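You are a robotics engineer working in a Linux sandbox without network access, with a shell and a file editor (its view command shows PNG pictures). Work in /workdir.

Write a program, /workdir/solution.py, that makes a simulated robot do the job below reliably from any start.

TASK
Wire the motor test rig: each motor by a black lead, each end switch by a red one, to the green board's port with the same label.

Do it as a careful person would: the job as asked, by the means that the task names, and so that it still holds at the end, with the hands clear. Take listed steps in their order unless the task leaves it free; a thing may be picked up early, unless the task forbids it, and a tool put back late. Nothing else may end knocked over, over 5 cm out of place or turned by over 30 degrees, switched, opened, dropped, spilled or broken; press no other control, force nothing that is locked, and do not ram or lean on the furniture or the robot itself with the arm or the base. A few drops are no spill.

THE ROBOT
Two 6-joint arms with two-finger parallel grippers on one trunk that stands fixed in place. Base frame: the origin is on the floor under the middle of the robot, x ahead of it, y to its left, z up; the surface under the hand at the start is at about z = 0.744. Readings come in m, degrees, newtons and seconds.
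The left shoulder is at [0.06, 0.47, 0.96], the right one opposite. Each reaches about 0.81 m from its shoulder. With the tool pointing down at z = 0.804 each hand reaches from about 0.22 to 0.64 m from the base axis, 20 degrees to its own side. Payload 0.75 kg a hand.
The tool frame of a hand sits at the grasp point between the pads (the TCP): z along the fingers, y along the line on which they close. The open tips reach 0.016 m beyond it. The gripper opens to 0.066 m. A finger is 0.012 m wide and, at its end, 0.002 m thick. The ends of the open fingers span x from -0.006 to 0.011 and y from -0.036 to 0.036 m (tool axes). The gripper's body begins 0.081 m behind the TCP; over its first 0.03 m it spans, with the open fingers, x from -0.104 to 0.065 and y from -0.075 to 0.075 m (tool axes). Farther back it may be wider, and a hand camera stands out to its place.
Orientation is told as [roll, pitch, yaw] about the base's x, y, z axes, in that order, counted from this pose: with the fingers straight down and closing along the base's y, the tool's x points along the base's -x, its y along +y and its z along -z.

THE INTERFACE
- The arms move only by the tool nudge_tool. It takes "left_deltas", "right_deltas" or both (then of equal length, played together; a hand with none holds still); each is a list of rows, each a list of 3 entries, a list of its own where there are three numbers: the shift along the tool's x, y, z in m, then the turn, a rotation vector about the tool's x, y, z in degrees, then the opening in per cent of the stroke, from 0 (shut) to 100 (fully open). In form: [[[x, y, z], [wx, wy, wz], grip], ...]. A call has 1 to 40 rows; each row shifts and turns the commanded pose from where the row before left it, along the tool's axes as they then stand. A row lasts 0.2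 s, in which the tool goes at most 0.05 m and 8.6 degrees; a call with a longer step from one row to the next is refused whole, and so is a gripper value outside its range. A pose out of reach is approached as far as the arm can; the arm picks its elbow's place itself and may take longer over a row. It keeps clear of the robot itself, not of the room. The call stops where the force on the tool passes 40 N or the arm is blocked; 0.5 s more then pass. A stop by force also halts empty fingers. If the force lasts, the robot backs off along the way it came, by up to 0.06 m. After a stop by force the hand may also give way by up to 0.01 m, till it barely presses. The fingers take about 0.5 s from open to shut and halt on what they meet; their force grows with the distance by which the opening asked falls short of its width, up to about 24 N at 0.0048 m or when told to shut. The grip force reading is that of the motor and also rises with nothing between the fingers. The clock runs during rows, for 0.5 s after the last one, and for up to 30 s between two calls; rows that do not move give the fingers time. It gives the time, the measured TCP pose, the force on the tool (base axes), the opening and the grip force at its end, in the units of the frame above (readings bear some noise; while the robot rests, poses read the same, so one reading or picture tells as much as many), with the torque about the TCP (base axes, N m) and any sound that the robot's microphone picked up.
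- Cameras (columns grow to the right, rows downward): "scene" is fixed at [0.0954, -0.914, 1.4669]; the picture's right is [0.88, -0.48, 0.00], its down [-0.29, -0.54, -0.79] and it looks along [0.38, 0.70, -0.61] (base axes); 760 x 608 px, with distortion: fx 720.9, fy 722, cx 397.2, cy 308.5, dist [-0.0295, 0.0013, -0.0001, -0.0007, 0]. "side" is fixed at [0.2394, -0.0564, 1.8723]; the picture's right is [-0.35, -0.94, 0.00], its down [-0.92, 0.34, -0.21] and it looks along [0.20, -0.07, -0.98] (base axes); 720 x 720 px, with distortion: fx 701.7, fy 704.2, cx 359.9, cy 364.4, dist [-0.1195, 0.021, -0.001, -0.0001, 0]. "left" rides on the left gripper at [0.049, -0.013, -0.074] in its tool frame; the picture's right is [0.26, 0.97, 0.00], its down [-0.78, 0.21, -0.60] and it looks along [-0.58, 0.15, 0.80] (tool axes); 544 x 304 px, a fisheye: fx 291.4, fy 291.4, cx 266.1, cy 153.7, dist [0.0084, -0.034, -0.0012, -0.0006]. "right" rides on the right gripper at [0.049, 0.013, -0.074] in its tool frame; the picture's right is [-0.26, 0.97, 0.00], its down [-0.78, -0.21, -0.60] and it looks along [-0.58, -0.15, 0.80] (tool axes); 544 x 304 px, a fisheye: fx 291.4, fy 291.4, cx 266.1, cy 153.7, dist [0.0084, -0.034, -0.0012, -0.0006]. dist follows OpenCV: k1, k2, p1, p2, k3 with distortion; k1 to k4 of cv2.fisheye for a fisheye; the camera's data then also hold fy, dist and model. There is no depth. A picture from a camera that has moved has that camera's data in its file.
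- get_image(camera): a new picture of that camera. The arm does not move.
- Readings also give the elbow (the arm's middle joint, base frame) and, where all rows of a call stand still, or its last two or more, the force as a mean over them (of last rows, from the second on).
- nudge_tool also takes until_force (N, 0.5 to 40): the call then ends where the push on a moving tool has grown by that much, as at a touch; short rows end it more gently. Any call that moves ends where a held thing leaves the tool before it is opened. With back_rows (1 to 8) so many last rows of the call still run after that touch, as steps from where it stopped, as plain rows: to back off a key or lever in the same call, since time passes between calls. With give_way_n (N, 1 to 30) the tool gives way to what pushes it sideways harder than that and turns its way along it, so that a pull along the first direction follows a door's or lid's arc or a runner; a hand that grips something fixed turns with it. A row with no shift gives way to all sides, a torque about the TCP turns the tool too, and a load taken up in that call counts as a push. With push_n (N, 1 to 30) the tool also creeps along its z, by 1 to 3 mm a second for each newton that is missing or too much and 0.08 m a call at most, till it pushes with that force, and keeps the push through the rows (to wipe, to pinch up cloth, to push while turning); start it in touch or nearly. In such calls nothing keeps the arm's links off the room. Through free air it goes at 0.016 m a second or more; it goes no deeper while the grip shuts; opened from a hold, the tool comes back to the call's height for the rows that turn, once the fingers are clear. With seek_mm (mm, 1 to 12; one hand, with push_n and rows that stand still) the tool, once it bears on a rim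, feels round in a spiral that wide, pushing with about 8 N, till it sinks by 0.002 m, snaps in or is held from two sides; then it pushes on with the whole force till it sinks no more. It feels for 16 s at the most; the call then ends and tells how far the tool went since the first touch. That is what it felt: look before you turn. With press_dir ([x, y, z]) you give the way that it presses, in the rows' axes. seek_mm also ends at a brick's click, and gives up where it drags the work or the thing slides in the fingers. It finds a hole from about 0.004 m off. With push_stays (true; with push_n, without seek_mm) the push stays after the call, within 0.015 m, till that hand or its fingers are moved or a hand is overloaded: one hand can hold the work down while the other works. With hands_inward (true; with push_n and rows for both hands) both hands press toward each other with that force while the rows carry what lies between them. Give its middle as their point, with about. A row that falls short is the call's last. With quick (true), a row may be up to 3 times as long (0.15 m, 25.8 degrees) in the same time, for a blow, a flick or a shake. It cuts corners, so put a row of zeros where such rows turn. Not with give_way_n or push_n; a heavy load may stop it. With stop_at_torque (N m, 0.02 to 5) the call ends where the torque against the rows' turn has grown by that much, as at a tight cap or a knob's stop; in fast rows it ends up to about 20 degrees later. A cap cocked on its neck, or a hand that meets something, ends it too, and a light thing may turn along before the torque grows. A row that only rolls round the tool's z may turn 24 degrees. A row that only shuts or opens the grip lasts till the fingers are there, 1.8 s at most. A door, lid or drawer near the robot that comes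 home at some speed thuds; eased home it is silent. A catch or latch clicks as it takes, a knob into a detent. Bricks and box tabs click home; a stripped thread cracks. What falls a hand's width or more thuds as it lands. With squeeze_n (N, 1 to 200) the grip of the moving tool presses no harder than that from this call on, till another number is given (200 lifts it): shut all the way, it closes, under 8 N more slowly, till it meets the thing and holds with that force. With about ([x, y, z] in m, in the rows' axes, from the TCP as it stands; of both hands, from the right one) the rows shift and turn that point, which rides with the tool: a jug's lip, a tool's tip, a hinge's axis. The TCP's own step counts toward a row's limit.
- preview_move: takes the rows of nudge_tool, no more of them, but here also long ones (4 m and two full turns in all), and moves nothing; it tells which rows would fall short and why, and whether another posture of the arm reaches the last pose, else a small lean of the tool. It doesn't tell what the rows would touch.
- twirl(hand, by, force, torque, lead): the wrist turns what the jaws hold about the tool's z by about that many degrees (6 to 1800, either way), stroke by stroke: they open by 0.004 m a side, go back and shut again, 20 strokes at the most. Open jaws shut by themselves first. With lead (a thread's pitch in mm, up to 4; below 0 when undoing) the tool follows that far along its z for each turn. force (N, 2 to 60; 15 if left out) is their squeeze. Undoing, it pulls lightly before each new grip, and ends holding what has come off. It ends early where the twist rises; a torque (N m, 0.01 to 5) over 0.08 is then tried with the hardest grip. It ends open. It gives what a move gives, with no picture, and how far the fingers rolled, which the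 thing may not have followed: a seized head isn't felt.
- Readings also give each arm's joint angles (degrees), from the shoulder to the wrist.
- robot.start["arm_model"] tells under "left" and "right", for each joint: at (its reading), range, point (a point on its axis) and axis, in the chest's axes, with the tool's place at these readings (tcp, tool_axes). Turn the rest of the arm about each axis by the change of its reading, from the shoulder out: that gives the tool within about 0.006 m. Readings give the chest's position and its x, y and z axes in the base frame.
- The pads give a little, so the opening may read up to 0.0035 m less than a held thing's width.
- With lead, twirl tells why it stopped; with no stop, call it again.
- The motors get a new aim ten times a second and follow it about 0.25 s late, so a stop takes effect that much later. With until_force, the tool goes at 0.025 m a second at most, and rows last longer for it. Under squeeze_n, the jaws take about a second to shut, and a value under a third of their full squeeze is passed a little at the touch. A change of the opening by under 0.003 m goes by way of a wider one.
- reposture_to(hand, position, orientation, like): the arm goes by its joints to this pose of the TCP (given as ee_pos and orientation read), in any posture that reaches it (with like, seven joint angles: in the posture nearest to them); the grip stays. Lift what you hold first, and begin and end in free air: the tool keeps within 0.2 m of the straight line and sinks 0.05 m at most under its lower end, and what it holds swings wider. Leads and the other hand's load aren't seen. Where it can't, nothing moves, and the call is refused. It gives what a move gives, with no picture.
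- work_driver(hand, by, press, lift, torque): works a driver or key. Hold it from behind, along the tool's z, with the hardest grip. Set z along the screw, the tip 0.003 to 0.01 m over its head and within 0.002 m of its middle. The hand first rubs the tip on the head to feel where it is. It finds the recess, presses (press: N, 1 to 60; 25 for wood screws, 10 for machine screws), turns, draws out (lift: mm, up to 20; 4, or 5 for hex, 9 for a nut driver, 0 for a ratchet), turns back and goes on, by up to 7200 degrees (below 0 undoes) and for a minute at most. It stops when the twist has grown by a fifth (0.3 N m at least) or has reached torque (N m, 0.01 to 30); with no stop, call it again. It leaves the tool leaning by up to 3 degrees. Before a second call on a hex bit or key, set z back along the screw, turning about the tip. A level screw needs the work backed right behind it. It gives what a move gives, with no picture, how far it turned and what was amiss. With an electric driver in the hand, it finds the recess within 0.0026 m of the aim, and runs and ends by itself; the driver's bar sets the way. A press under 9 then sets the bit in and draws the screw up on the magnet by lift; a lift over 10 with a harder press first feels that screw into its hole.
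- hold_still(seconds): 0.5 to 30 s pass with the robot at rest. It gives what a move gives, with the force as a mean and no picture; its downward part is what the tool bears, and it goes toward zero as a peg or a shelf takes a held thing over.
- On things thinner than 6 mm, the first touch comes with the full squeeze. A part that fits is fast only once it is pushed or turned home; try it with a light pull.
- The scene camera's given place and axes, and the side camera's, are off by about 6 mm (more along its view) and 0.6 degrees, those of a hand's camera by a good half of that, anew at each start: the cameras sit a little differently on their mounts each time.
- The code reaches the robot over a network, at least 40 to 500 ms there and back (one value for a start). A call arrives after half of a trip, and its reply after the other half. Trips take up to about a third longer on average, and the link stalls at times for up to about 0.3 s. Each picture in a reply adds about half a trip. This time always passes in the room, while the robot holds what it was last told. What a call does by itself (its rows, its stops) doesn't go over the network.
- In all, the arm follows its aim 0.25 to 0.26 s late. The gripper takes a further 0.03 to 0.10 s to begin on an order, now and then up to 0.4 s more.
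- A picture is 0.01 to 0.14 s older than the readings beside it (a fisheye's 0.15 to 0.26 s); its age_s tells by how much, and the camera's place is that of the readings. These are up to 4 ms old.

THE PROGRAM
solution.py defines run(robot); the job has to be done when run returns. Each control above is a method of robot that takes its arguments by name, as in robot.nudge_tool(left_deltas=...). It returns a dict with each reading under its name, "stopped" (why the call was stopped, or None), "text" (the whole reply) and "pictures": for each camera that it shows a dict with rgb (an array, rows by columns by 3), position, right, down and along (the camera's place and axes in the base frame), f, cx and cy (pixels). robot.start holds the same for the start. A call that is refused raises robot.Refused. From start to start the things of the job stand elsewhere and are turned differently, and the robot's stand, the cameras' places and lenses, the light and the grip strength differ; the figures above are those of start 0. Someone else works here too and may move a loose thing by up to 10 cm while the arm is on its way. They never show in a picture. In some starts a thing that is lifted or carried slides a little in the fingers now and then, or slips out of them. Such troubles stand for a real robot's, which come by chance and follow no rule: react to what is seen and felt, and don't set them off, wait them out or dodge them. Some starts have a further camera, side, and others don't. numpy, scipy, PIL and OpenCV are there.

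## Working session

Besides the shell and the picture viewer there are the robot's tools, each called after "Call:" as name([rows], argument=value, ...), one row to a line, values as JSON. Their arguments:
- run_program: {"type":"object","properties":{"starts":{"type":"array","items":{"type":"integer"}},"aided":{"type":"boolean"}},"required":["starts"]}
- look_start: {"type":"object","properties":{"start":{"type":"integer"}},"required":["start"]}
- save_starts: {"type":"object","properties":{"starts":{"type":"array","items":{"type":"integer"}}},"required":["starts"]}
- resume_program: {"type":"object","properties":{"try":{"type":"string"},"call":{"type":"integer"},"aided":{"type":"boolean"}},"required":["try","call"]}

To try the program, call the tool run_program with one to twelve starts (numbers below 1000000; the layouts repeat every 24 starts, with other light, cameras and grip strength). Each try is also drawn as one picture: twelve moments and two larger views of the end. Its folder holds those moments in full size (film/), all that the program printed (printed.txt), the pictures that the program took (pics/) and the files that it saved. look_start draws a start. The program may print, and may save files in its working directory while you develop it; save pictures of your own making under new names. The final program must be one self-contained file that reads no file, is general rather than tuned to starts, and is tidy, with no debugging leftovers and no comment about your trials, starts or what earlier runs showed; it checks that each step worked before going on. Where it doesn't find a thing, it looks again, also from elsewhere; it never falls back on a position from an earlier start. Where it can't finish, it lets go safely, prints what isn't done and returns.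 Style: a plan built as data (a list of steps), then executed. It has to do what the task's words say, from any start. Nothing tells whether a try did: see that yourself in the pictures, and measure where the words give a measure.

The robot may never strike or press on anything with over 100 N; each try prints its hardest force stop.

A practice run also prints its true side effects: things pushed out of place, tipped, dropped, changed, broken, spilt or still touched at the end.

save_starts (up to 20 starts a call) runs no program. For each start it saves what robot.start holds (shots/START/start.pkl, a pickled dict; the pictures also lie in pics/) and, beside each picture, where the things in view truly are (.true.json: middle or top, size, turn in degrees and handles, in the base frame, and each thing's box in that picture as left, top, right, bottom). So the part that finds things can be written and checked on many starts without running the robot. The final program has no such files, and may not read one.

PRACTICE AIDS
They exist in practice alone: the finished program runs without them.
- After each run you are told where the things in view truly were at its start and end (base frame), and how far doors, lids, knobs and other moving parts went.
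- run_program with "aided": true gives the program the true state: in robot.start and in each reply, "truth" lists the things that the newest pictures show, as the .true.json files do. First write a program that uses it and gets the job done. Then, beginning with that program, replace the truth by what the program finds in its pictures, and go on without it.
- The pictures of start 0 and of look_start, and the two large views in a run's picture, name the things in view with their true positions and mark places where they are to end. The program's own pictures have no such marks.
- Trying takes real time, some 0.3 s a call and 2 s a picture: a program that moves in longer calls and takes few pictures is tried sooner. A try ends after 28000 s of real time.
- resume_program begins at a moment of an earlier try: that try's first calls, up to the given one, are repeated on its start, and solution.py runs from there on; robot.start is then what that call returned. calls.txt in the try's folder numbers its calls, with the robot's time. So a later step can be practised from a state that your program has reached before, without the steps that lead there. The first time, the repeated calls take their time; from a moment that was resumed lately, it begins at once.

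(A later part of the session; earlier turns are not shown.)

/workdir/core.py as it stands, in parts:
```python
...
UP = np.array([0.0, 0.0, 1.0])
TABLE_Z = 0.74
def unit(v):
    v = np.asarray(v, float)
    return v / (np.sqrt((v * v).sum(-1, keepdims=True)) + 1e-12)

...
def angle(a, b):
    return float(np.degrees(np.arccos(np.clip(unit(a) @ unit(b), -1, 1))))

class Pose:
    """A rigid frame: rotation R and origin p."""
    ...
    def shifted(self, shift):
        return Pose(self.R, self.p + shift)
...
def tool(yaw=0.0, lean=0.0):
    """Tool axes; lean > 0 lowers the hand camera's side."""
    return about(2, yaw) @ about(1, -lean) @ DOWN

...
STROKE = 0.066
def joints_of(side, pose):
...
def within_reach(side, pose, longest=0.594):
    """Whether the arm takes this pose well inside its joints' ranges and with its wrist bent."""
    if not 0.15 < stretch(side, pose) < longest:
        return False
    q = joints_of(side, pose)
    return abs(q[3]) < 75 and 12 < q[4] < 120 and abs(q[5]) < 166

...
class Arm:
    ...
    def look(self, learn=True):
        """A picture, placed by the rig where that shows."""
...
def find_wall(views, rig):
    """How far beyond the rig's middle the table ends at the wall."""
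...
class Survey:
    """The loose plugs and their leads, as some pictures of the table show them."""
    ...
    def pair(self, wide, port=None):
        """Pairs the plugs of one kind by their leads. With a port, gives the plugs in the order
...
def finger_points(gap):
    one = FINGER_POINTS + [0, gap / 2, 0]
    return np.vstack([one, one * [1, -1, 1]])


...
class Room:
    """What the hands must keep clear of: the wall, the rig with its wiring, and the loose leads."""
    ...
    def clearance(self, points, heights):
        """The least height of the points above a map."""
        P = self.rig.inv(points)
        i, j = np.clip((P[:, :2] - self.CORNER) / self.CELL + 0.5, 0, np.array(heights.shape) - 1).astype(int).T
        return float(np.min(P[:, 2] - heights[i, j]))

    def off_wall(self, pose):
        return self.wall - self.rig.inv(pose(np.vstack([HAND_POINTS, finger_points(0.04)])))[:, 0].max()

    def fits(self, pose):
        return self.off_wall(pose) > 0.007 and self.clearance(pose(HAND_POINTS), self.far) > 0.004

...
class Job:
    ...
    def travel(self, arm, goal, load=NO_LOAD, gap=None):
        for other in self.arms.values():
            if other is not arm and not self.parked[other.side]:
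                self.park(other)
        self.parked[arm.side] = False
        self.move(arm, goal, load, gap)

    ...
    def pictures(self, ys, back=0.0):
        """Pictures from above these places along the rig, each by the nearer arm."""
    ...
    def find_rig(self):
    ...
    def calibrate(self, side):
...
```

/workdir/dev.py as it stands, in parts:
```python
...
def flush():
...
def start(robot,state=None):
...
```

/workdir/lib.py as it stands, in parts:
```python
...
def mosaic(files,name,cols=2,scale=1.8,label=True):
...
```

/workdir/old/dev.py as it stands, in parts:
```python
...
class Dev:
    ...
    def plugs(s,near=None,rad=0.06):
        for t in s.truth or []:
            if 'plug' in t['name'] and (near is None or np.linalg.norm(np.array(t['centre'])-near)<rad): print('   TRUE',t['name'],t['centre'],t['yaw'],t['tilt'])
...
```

View /workdir/v/m1.png

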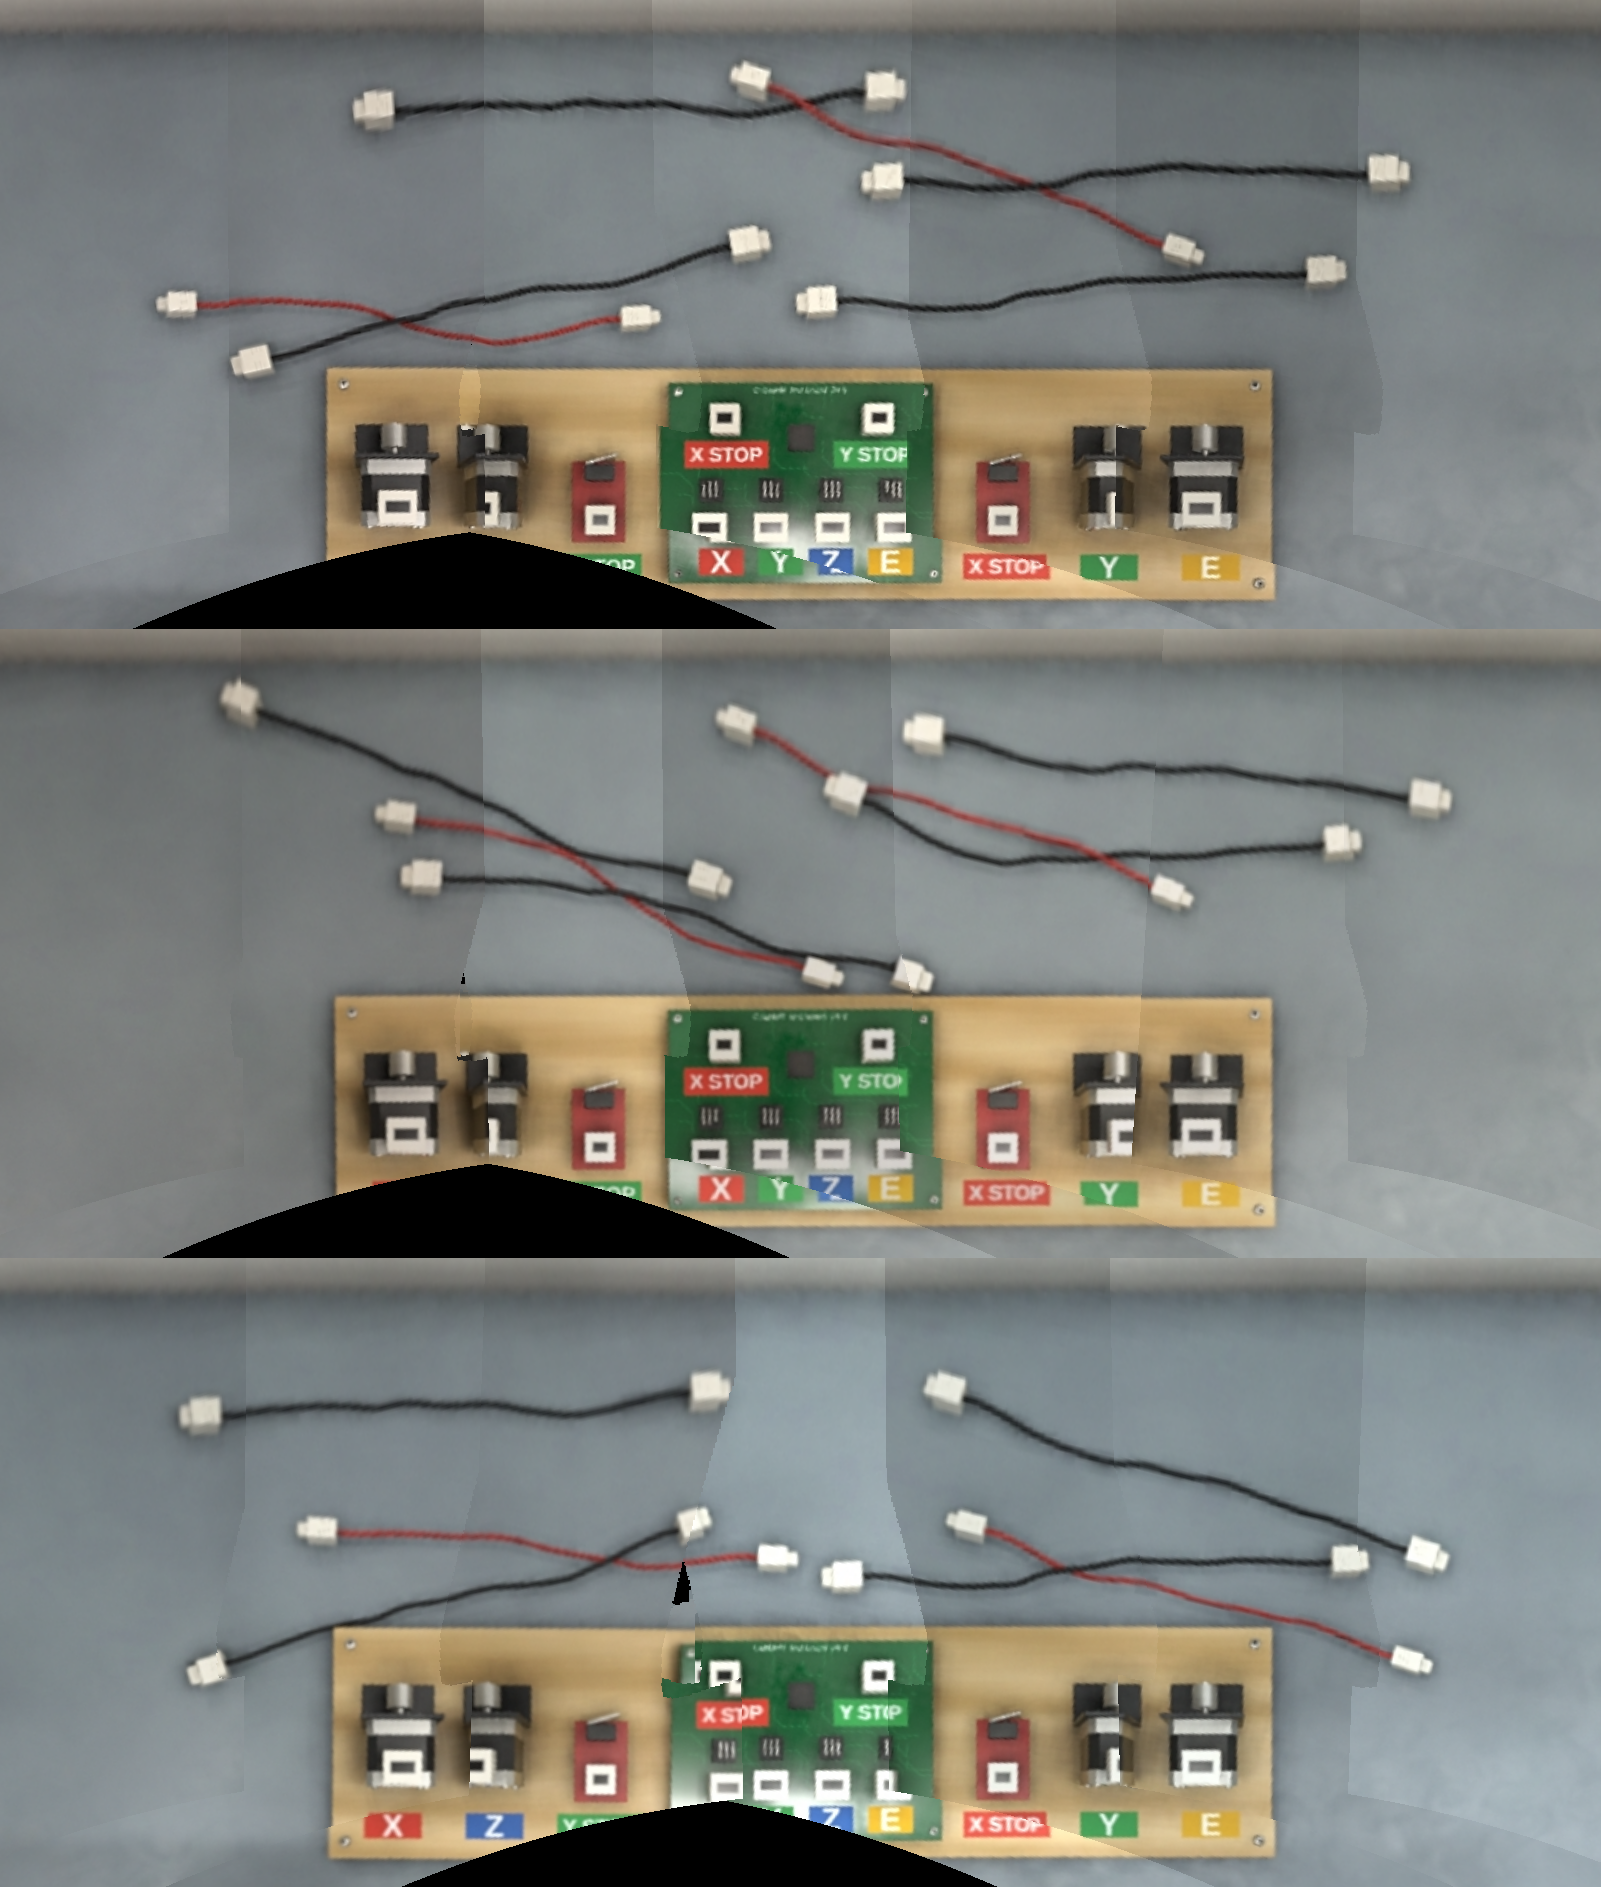

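View /workdir/v/m2.png

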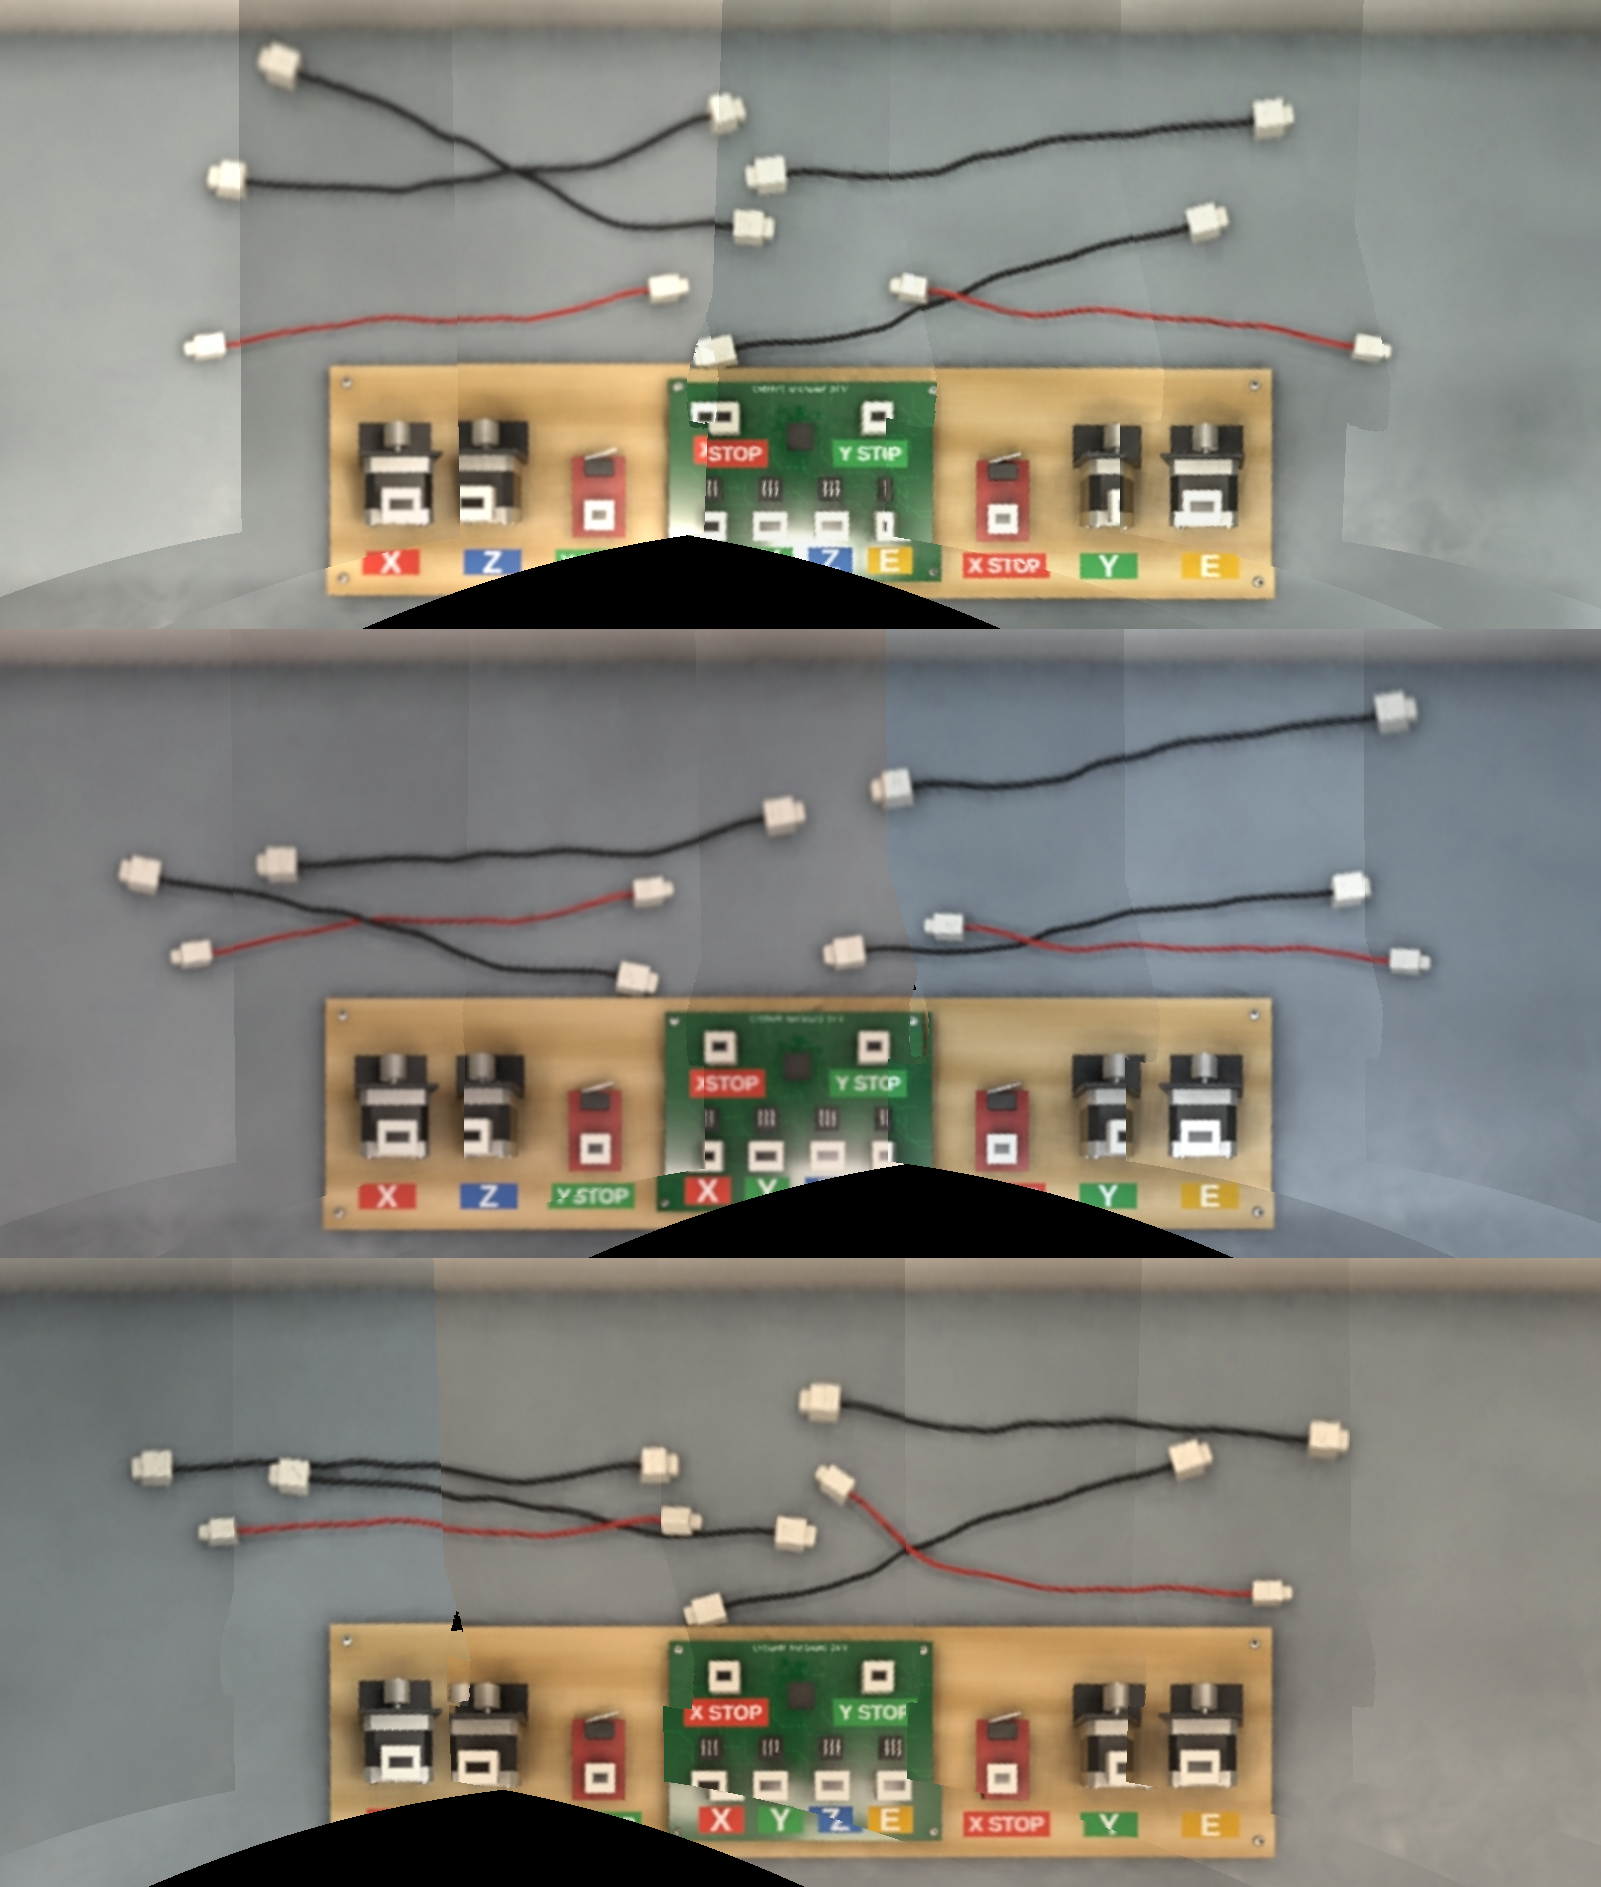

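```bash
cd /workdir; python3 -c "
from lib import *
a=cv2.imread('runs/017_start0/end_scene.jpg')[...,::-1]; b=cv2.imread('runs/017_start0/end_side.jpg')[...,::-1]
mosaic([a[130:480,200:650],b[150:500,100:550]],'m',cols=2,scale=2)
"; grep -v '^    #' runs/017_start0/log.txt | cut -c1-200; sed -n '/> #35 /,/plug_in/p' runs/017_start0/log.txt | head -50 | cut -c1-220
```

```text
> #4 t=13 real=13 calibrate(left)
> #10 t=29 real=33 calibrate(right)
> #17 t=51 real=59 advance((10,5))
   survey s034 views [19, 21, 23, 25, 27, 30, 32, 34] wall 0.322 plugs 12 mated 12 scores [90 88 88 88 87 87 87 87 86 86 85 84]
> #34 t=81 real=111 choose((10,5))
< choose (r[ 163.4 -265.8    5.5]h-110,10)
> #34 t=81 real=112 pick(right,r[ 163.4 -265.8    5.5]h-110,GS z[ 26.9  -0.  -50.6] tw0 sp8)
   rest r[ 163.6 -265.4    5.2]h-109 up[57.3 -1.7  0.1] moved[ 0.3  0.4 -0.3] score 0.85 TRUE d[-14.1 -94.5  -0.2] yaw 3.0 tilt 90
   rest r[ 163.3 -265.7    4.1]h-110 up[57.3  1.4  1. ] moved[-0.4 -0.2 -0.9] score 0.76 TRUE d[-13.8 -94.2   0.8] yaw 3.0 tilt 90
< pick P[16.5  1.5 22.2]b62
   held P[17.7 -0.2 20.5]b61 pinch[ -2.7   0.3 -14.2] score 0.81 (guess P[16.5  0.  22.2]b62) TRUE d[-14.7 -90.3 -37.1] yaw 3.0 tilt 90
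> #45 t=113 real=148 set_upright(P[17.7 -0.2 20.5]b61,10,None)
   held P[17.6 -0.3 20.6]b62 pinch[ -2.4   0.3 -14.2] score 0.69 (guess P[17.7 -0.  20.5]b61) TRUE d[ 18.5 -20.3 -34.8] yaw 3.0 tilt 90
   held P[ 5.7  0.  24.8]b21 pinch[ 1.7  0.  -8.8] score 0.56 (guess P[ 8. -0. 29.]b15) TRUE d[ 30.7 -21.9 -43. ] yaw 3.0 tilt 90
< set_upright P[ 5.7  0.  24.8]b21
> #57 t=135 real=207 plug_in(P[ 5.7  0.  24.8]b21,10)
   held P[ 5.6 -0.1 25.2]b22 pinch[ 1.9  0.1 -9.1] score 0.51 (guess P[ 5.7  0.  24.8]b21) TRUE d[138.  -22.3 -50.5] yaw 3.0 tilt 90
  ! #66 nudge_tool heard=snap stopped=stopped in row 5 (right hand): it sank and bears again, or is held from two sides; the commanded pose is now t [-0.0002, -0.0006, -0.0057]
> #68 t=155 real=251 advance((10,5))
   ranked ((32.4,r[226.3  12.7   5.9]h-5),(11,r[115.6 115.9   5.5]h-87),(4.67,r[125.5 431.7   5.2]h90))
   survey s086 views [71, 73, 75, 77, 79, 82, 84, 86] wall 0.320 plugs 11 mated 10 scores [91 89 89 88 88 88 88 87 87 85 77]
> #86 t=185 real=296 pick(right,r[226.3  12.7   5.9]h-5,GS z[ 26.9  -0.  -50.6] tw0 sp14)
   rest r[225.1  15.4   5.7]h-4 up[57.1 -4.2 -1.2] moved[-1.1  2.8 -0. ] score 0.76 TRUE d[-48.5  25.9   1.4] yaw -6.0 tilt 90
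   rest r[224.6  13.9   5.1]h-4 up[57.2 -3.1 -1.4] moved[-0.6 -1.4 -0.6] score 0.71 TRUE d[-48.   27.4   1.9] yaw -6.0 tilt 90
< pick P[15.8  0.8 21.8]b62
   held P[15.5 -0.1 20.3]b64 pinch[ -1.1   0.1 -12.2] score 0.68 (guess P[15.8  0.  21.8]b62) TRUE d[-48.8  26.5  -0.4] yaw 3.0 tilt 97
> #96 t=215 real=336 set_upright(P[15.5 -0.1 20.3]b64,5,10)
   held P[15.4 -0.4 20.5]b64 pinch[ -1.    0.2 -12.2] score 0.60 (guess P[15.5 -0.  20.3]b64) TRUE d[ 25.1  14.8 -39.7] yaw 3.0 tilt 90
   held P[ 4.8 -0.  25.1]b26 pinch[ 3.2  0.1 -8.6] score 0.52 (guess P[ 5.7 -0.  27.7]b13) TRUE d[ 36.4  14.9 -43.4] yaw 3.0 tilt 90
< set_upright P[ 4.8 -0.  25.1]b26
> #107 t=236 real=386 plug_in(P[ 4.8 -0.  25.1]b26,5)
   held P[ 4.  -0.1 25.5]b23 pinch[ 3.8  0.1 -8.7] score 0.49 (guess P[ 4.8 -0.  25.1]b26) TRUE d[ 79.1  42.7 -62.7] yaw 3.0 tilt 90
   held P[ 4.2 -0.  25. ]b23 pinch[ 3.3  0.  -8.4] score 0.49 (guess P[ 4.8 -0.  25.1]b26) TRUE d[ 79.5  42.6 -63. ] yaw 3.0 tilt 90
  ! #115 nudge_tool heard=snap stopped=stopped in row 5 (right hand): it sank and bears again, or is held from two sides; the commanded pose is now t [-0.0005, -0.0001, -0.004]
> #117 t=252 real=416 advance((11,4))
   survey s135 views [120, 122, 124, 126, 128, 131, 133, 135] wall 0.320 plugs 10 mated 10 scores [89 89 87 87 86 86 86 86 85 80]
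> #135 t=282 real=467 choose((11,4))
< choose (r[115.7 116.    5.4]h-86,4)
> #135 t=282 real=467 pick(right,r[115.7 116.    5.4]h-86,GS z[ 21.5  11.  -52. ] tw0 sp14)
   rest r[116.6 116.1   5.4]h-87 up[57.3 -2.3  0.2] moved[0.8 0.1 0. ] score 0.83 TRUE d[-1.9  3.2 -0.4] yaw 3.0 tilt 90
   rest r[116.4 116.3   5.9]h-87 up[57.2 -2.7 -0.6] moved[-0.1  0.2  0.3] score 0.77 TRUE d[-1.7  2.9 -0.8] yaw 3.0 tilt 90
< pick P[17.4 -0.6 21.4]b68
   held P[17.9 -0.1 18.6]b75 pinch[ -1.1   0.2 -14.1] score 0.82 (guess P[17.4 -0.  21.4]b68) TRUE d[-2.6  3.3 -1.2] yaw 4.0 tilt 93
> #144 t=310 real=499 set_upright(P[17.9 -0.1 18.6]b75,4,None)
   held P[17.8 -0.3 18.8]b72 pinch[ -1.5   0.1 -14. ] score 0.70 (guess P[17.9 -0.  18.6]b75) TRUE d[-0.8  4.1 -0.7] yaw -88.0 tilt 49
   held P[ 5.3 -0.1 28. ]b23 pinch[  3.5   0.1 -11.6] score 0.55 (guess P[ 6.6 -0.  29.3]b13) TRUE d[-1.5  4.2  0.7] yaw -90.0 tilt 4
< set_upright P[ 5.3 -0.1 28. ]b23
> #156 t=332 real=569 plug_in(P[ 5.3 -0.1 28. ]b23,4)
   held P[ 5.7  0.  27.3]b24 pinch[  3.    0.1 -11. ] score 0.52 (guess P[ 5.3 -0.  28. ]b23) TRUE d[-1.1  3.4 -1. ] yaw -90.0 tilt 0
  ! #165 nudge_tool heard=snap stopped=stopped in row 5 (right hand): it sank and bears again, or is held from two sides; the commanded pose is now t [-0.0038, -0.0043, -0.0069]
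> #167 t=358 real=624 advance((11,4))
   ranked ((12,r[112.9 298.9   5.9]h82))
   survey s185 views [170, 172, 174, 176, 178, 181, 183, 185] wall 0.320 plugs 9 mated 6 scores [90 89 89 88 88 87 87 85 85]
> #185 t=388 real=673 pick(right,r[112.9 298.9   5.9]h82,GS z[ 29.5  -0.  -49.1] tw0 sp14)
   rest r[112.5 299.9   4.5]h83 up[57.2 -1.5  2. ] moved[-0.6  1.  -1. ] score 0.79 TRUE d[-1.6  3.   0.4] yaw -7.0 tilt 90
   rest r[112.7 300.9   3.7]h82 up[57.  -4.6  4.2] moved[ 0.4  1.  -0.4] score 0.79 TRUE d[-2.  2.  1.] yaw -7.0 tilt 90
< pick P[15.5 -1.  25.1]b59
   held P[19.5 -0.  24.3]b57 pinch[ -1.4   0.3 -17.5] score 0.70 (guess P[15.5 -0.  25.1]b59) TRUE d[-1.6  1.7  0.6] yaw -8.0 tilt 88
> #194 t=417 real=711 set_upright(P[19.5 -0.  24.3]b57,11,4)
   held P[19.5  0.1 23.1]b55 pinch[ -3.2   0.1 -16.7] score 0.71 (guess P[19.5 -0.  24.3]b57) TRUE d[-0.1  3.4  0.8] yaw 91.0 tilt 33
   held P[ 8.8 -0.1 28. ]b15 pinch[ -1.6   0.  -12.9] score 0.59 (guess P[10.   0.  31.1]b17) TRUE d[ 0.5  3.4 -0.6] yaw 90.0 tilt 5
< set_upright P[ 8.8 -0.1 28. ]b15
> #204 t=437 real=763 plug_in(P[ 8.8 -0.1 28. ]b15,11)
   held P[ 8.2 -0.1 29.1]b15 pinch[ -0.7   0.2 -13.8] score 0.58 (guess P[ 8.8 -0.  28. ]b15) TRUE d[-0.5  3.   0.5] yaw 90.0 tilt 2
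  ! #213 nudge_tool heard=snap stopped=stopped in row 5 (right hand): it sank and bears again, or is held from two sides; the commanded pose is now t [0.0002, 0.0004, -0.0043]
```

View /workdir/v/m.png

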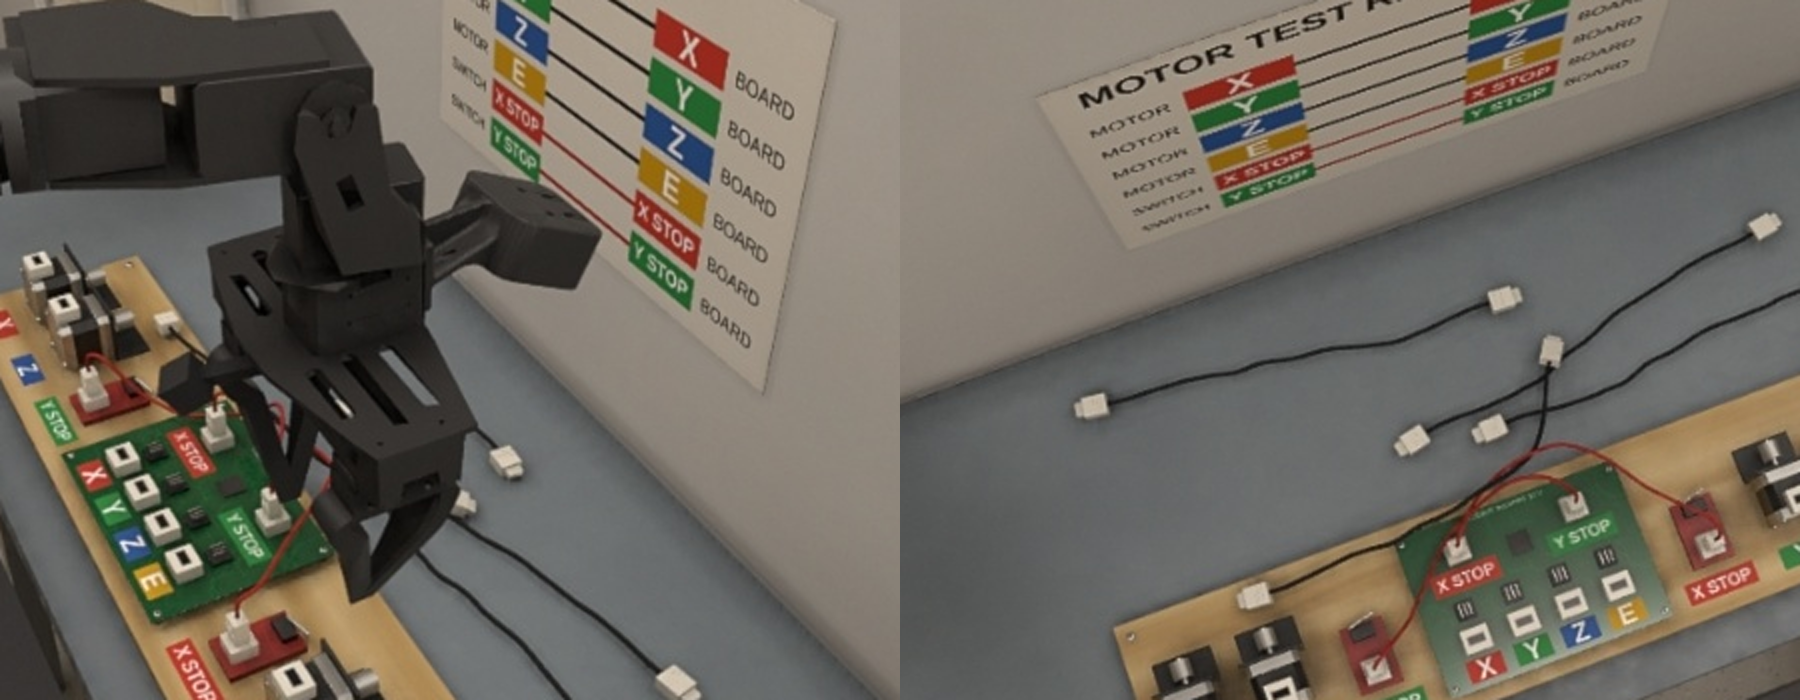

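```bash
cd /workdir; python3 -c "
from lib import *
ims=[]
for f in ['runs/017_start0/p037.png','runs/017_start0/p089.png','runs/017_start0/p138.png','runs/017_start0/p188.png']+sorted(glob.glob('runs/017_start2/d*.jpg'))[:1]:
    f=f.replace('/d','/p').replace('.jpg','.png')
    a=cv2.imread(f)[...,::-1]; ims.append((255*(a/255.)**0.6).astype(np.uint8))
mosaic(ims[:4],'m',cols=2,scale=1.8)
"
```

```text
(no output)
```

View /workdir/v/m.png

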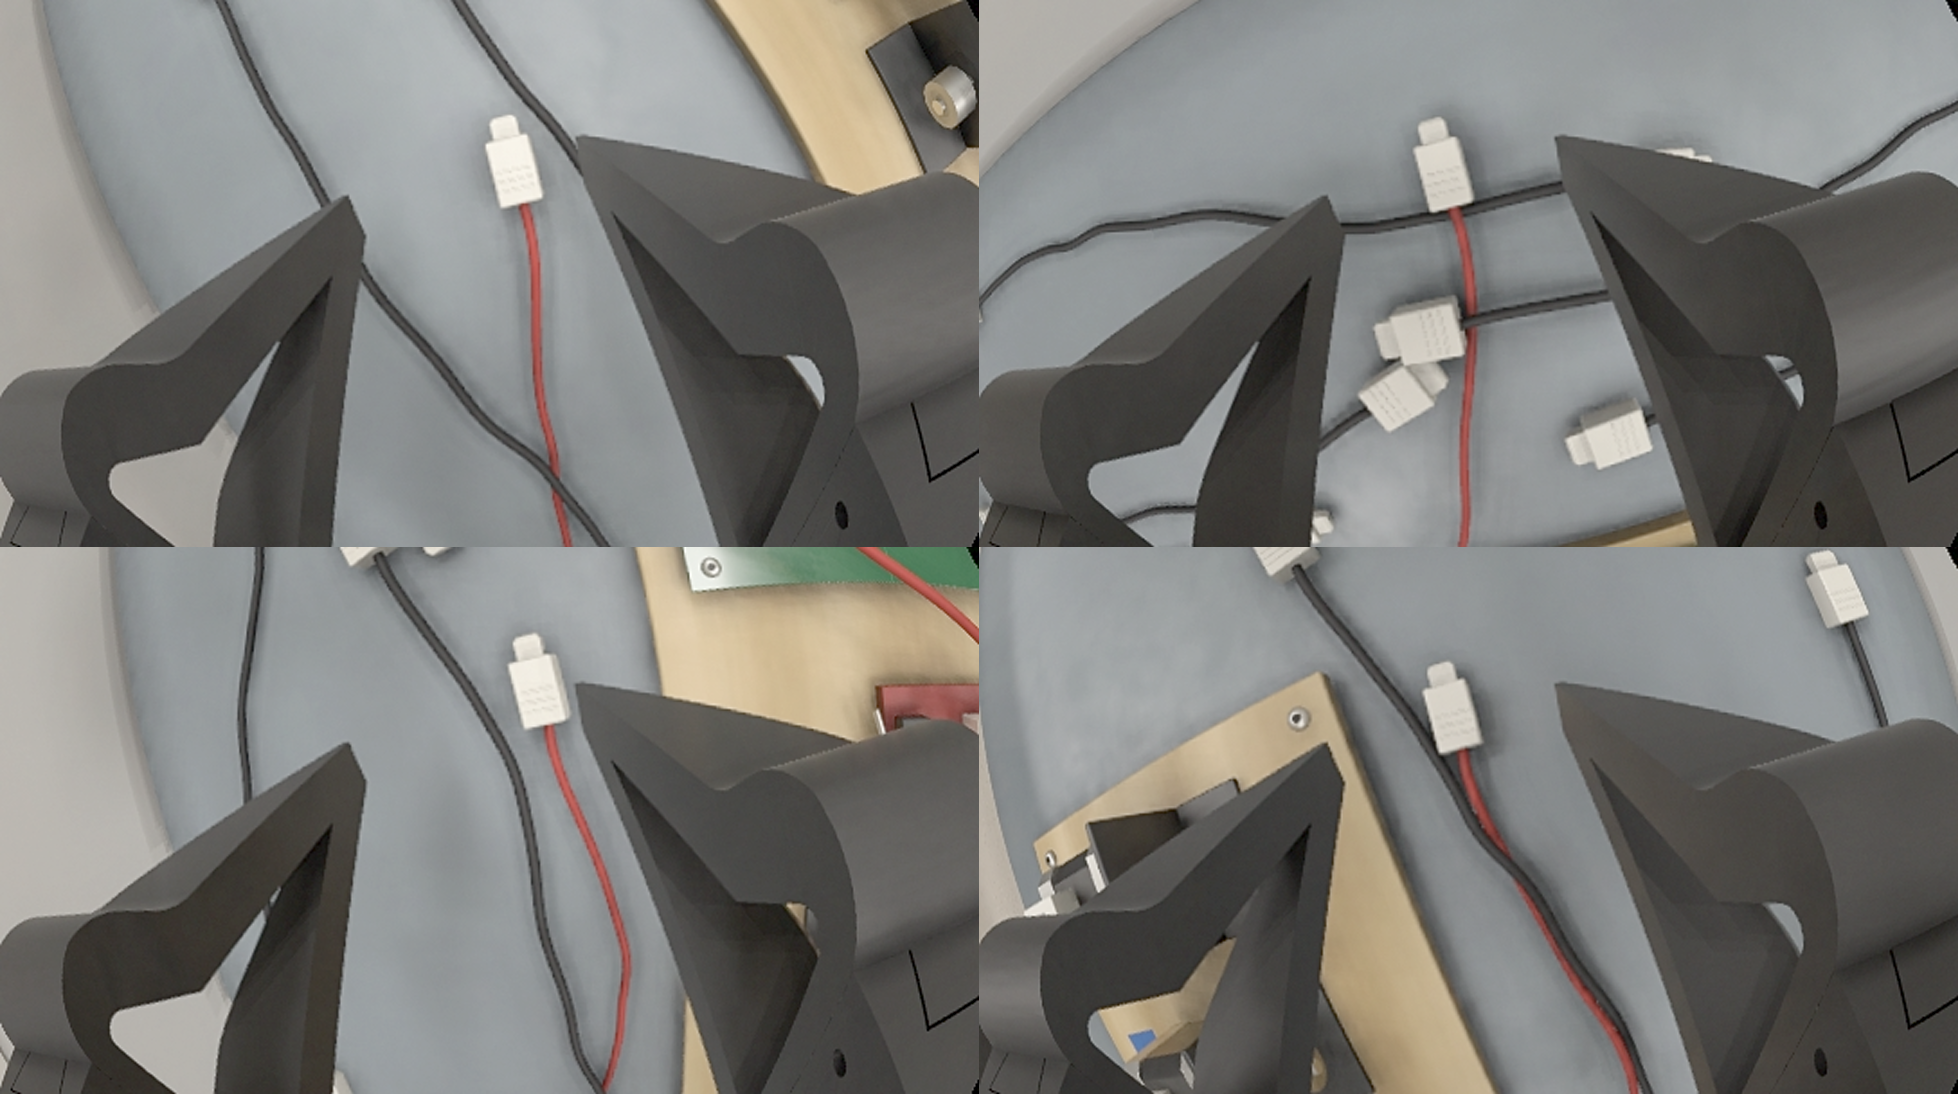

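```bash
cd /workdir
cat > solution.py <<'E'
import dev, pickle
from core import *
def crossings(S):
    out=[]; L=[p for i,p in enumerate(S.plugs) if p.mate is None or S.plugs.index(p.mate)>i]
    for i,a in enumerate(L):
        for b in L[:i]:
            A,B=[np.vstack([p.lead[:-1]+s*np.diff(p.lead,axis=0) for s in np.arange(0,1,.125)]) for p in (a,b)]
            d=np.linalg.norm(A[:,None,:2]-B[:,:2],axis=2).min(1)
            while d.min()<0.003:
                c=A[d.argmin()]; out.append((c,a.wide+b.wide)); d[np.linalg.norm(A-c,axis=1)<0.06]=1
    return out
def viewpoint(job,point,dist,want):
    best=(np.inf,None,None)
    for side,arm in job.arms.items():
        ray=unit(np.array([-0.012,0,0.02])-arm.mount.p)
        for yaw in range(-180,180,30):
            for lean in (-30,-20,-10,0,10,20):
                R=tool(yaw,lean); pose=Pose(R,point-R@(arm.mount.p+dist*ray))
                pose=pose.shifted(-(R@ray)*max(-job.room.clearance(pose(finger_points(STROKE)),job.room.aloft),0)*1.2)
                if within_reach(side,pose) and job.room.fits(pose) and job.room.off_wall(pose)>0.02:
                    best=min(best,(angle(R@ray,want)/10+abs(joints_of(side,pose)[5]-joints_of(side,arm.read)[5])/90+2*job.parked[side],arm,pose),key=lambda o:o[0])
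    return best[1:]
def run(robot):
    job=dev.start(robot)
    try:
        job.find_rig(); job.calibrate('left'); job.calibrate('right')
        views=job.pictures((np.arange(8)-3.5)*0.135); job.wall=find_wall(views,job.rig)
        S=Survey(views,job.rig,job.wall,[]); S.pair(False); S.pair(True); job.room=Room(job.rig,job.wall,[],S.plugs)
        out=[]
        for c,k in sorted(crossings(S),key=lambda c:c[0][1]):
            c=np.r_[c[:2],TABLE_Z+0.003]; ns=[]
            for want in ([-UP,unit([1,0,-1.2])] if k==2 else [-UP]):
                arm,pose=viewpoint(job,c,0.12,want)
                if arm: job.travel(arm,pose,gap=STROKE); ns.append(arm.look().n)
            out.append((c,k,ns))
        pickle.dump(dict(views=[v.n for v in views],plugs=S.plugs,cross=out,wall=job.wall),open('cross.pkl','wb'))
    except Exception:
        import traceback; print(traceback.format_exc()[-300:])
    dev.flush()
E
```

```text
(no output)
```

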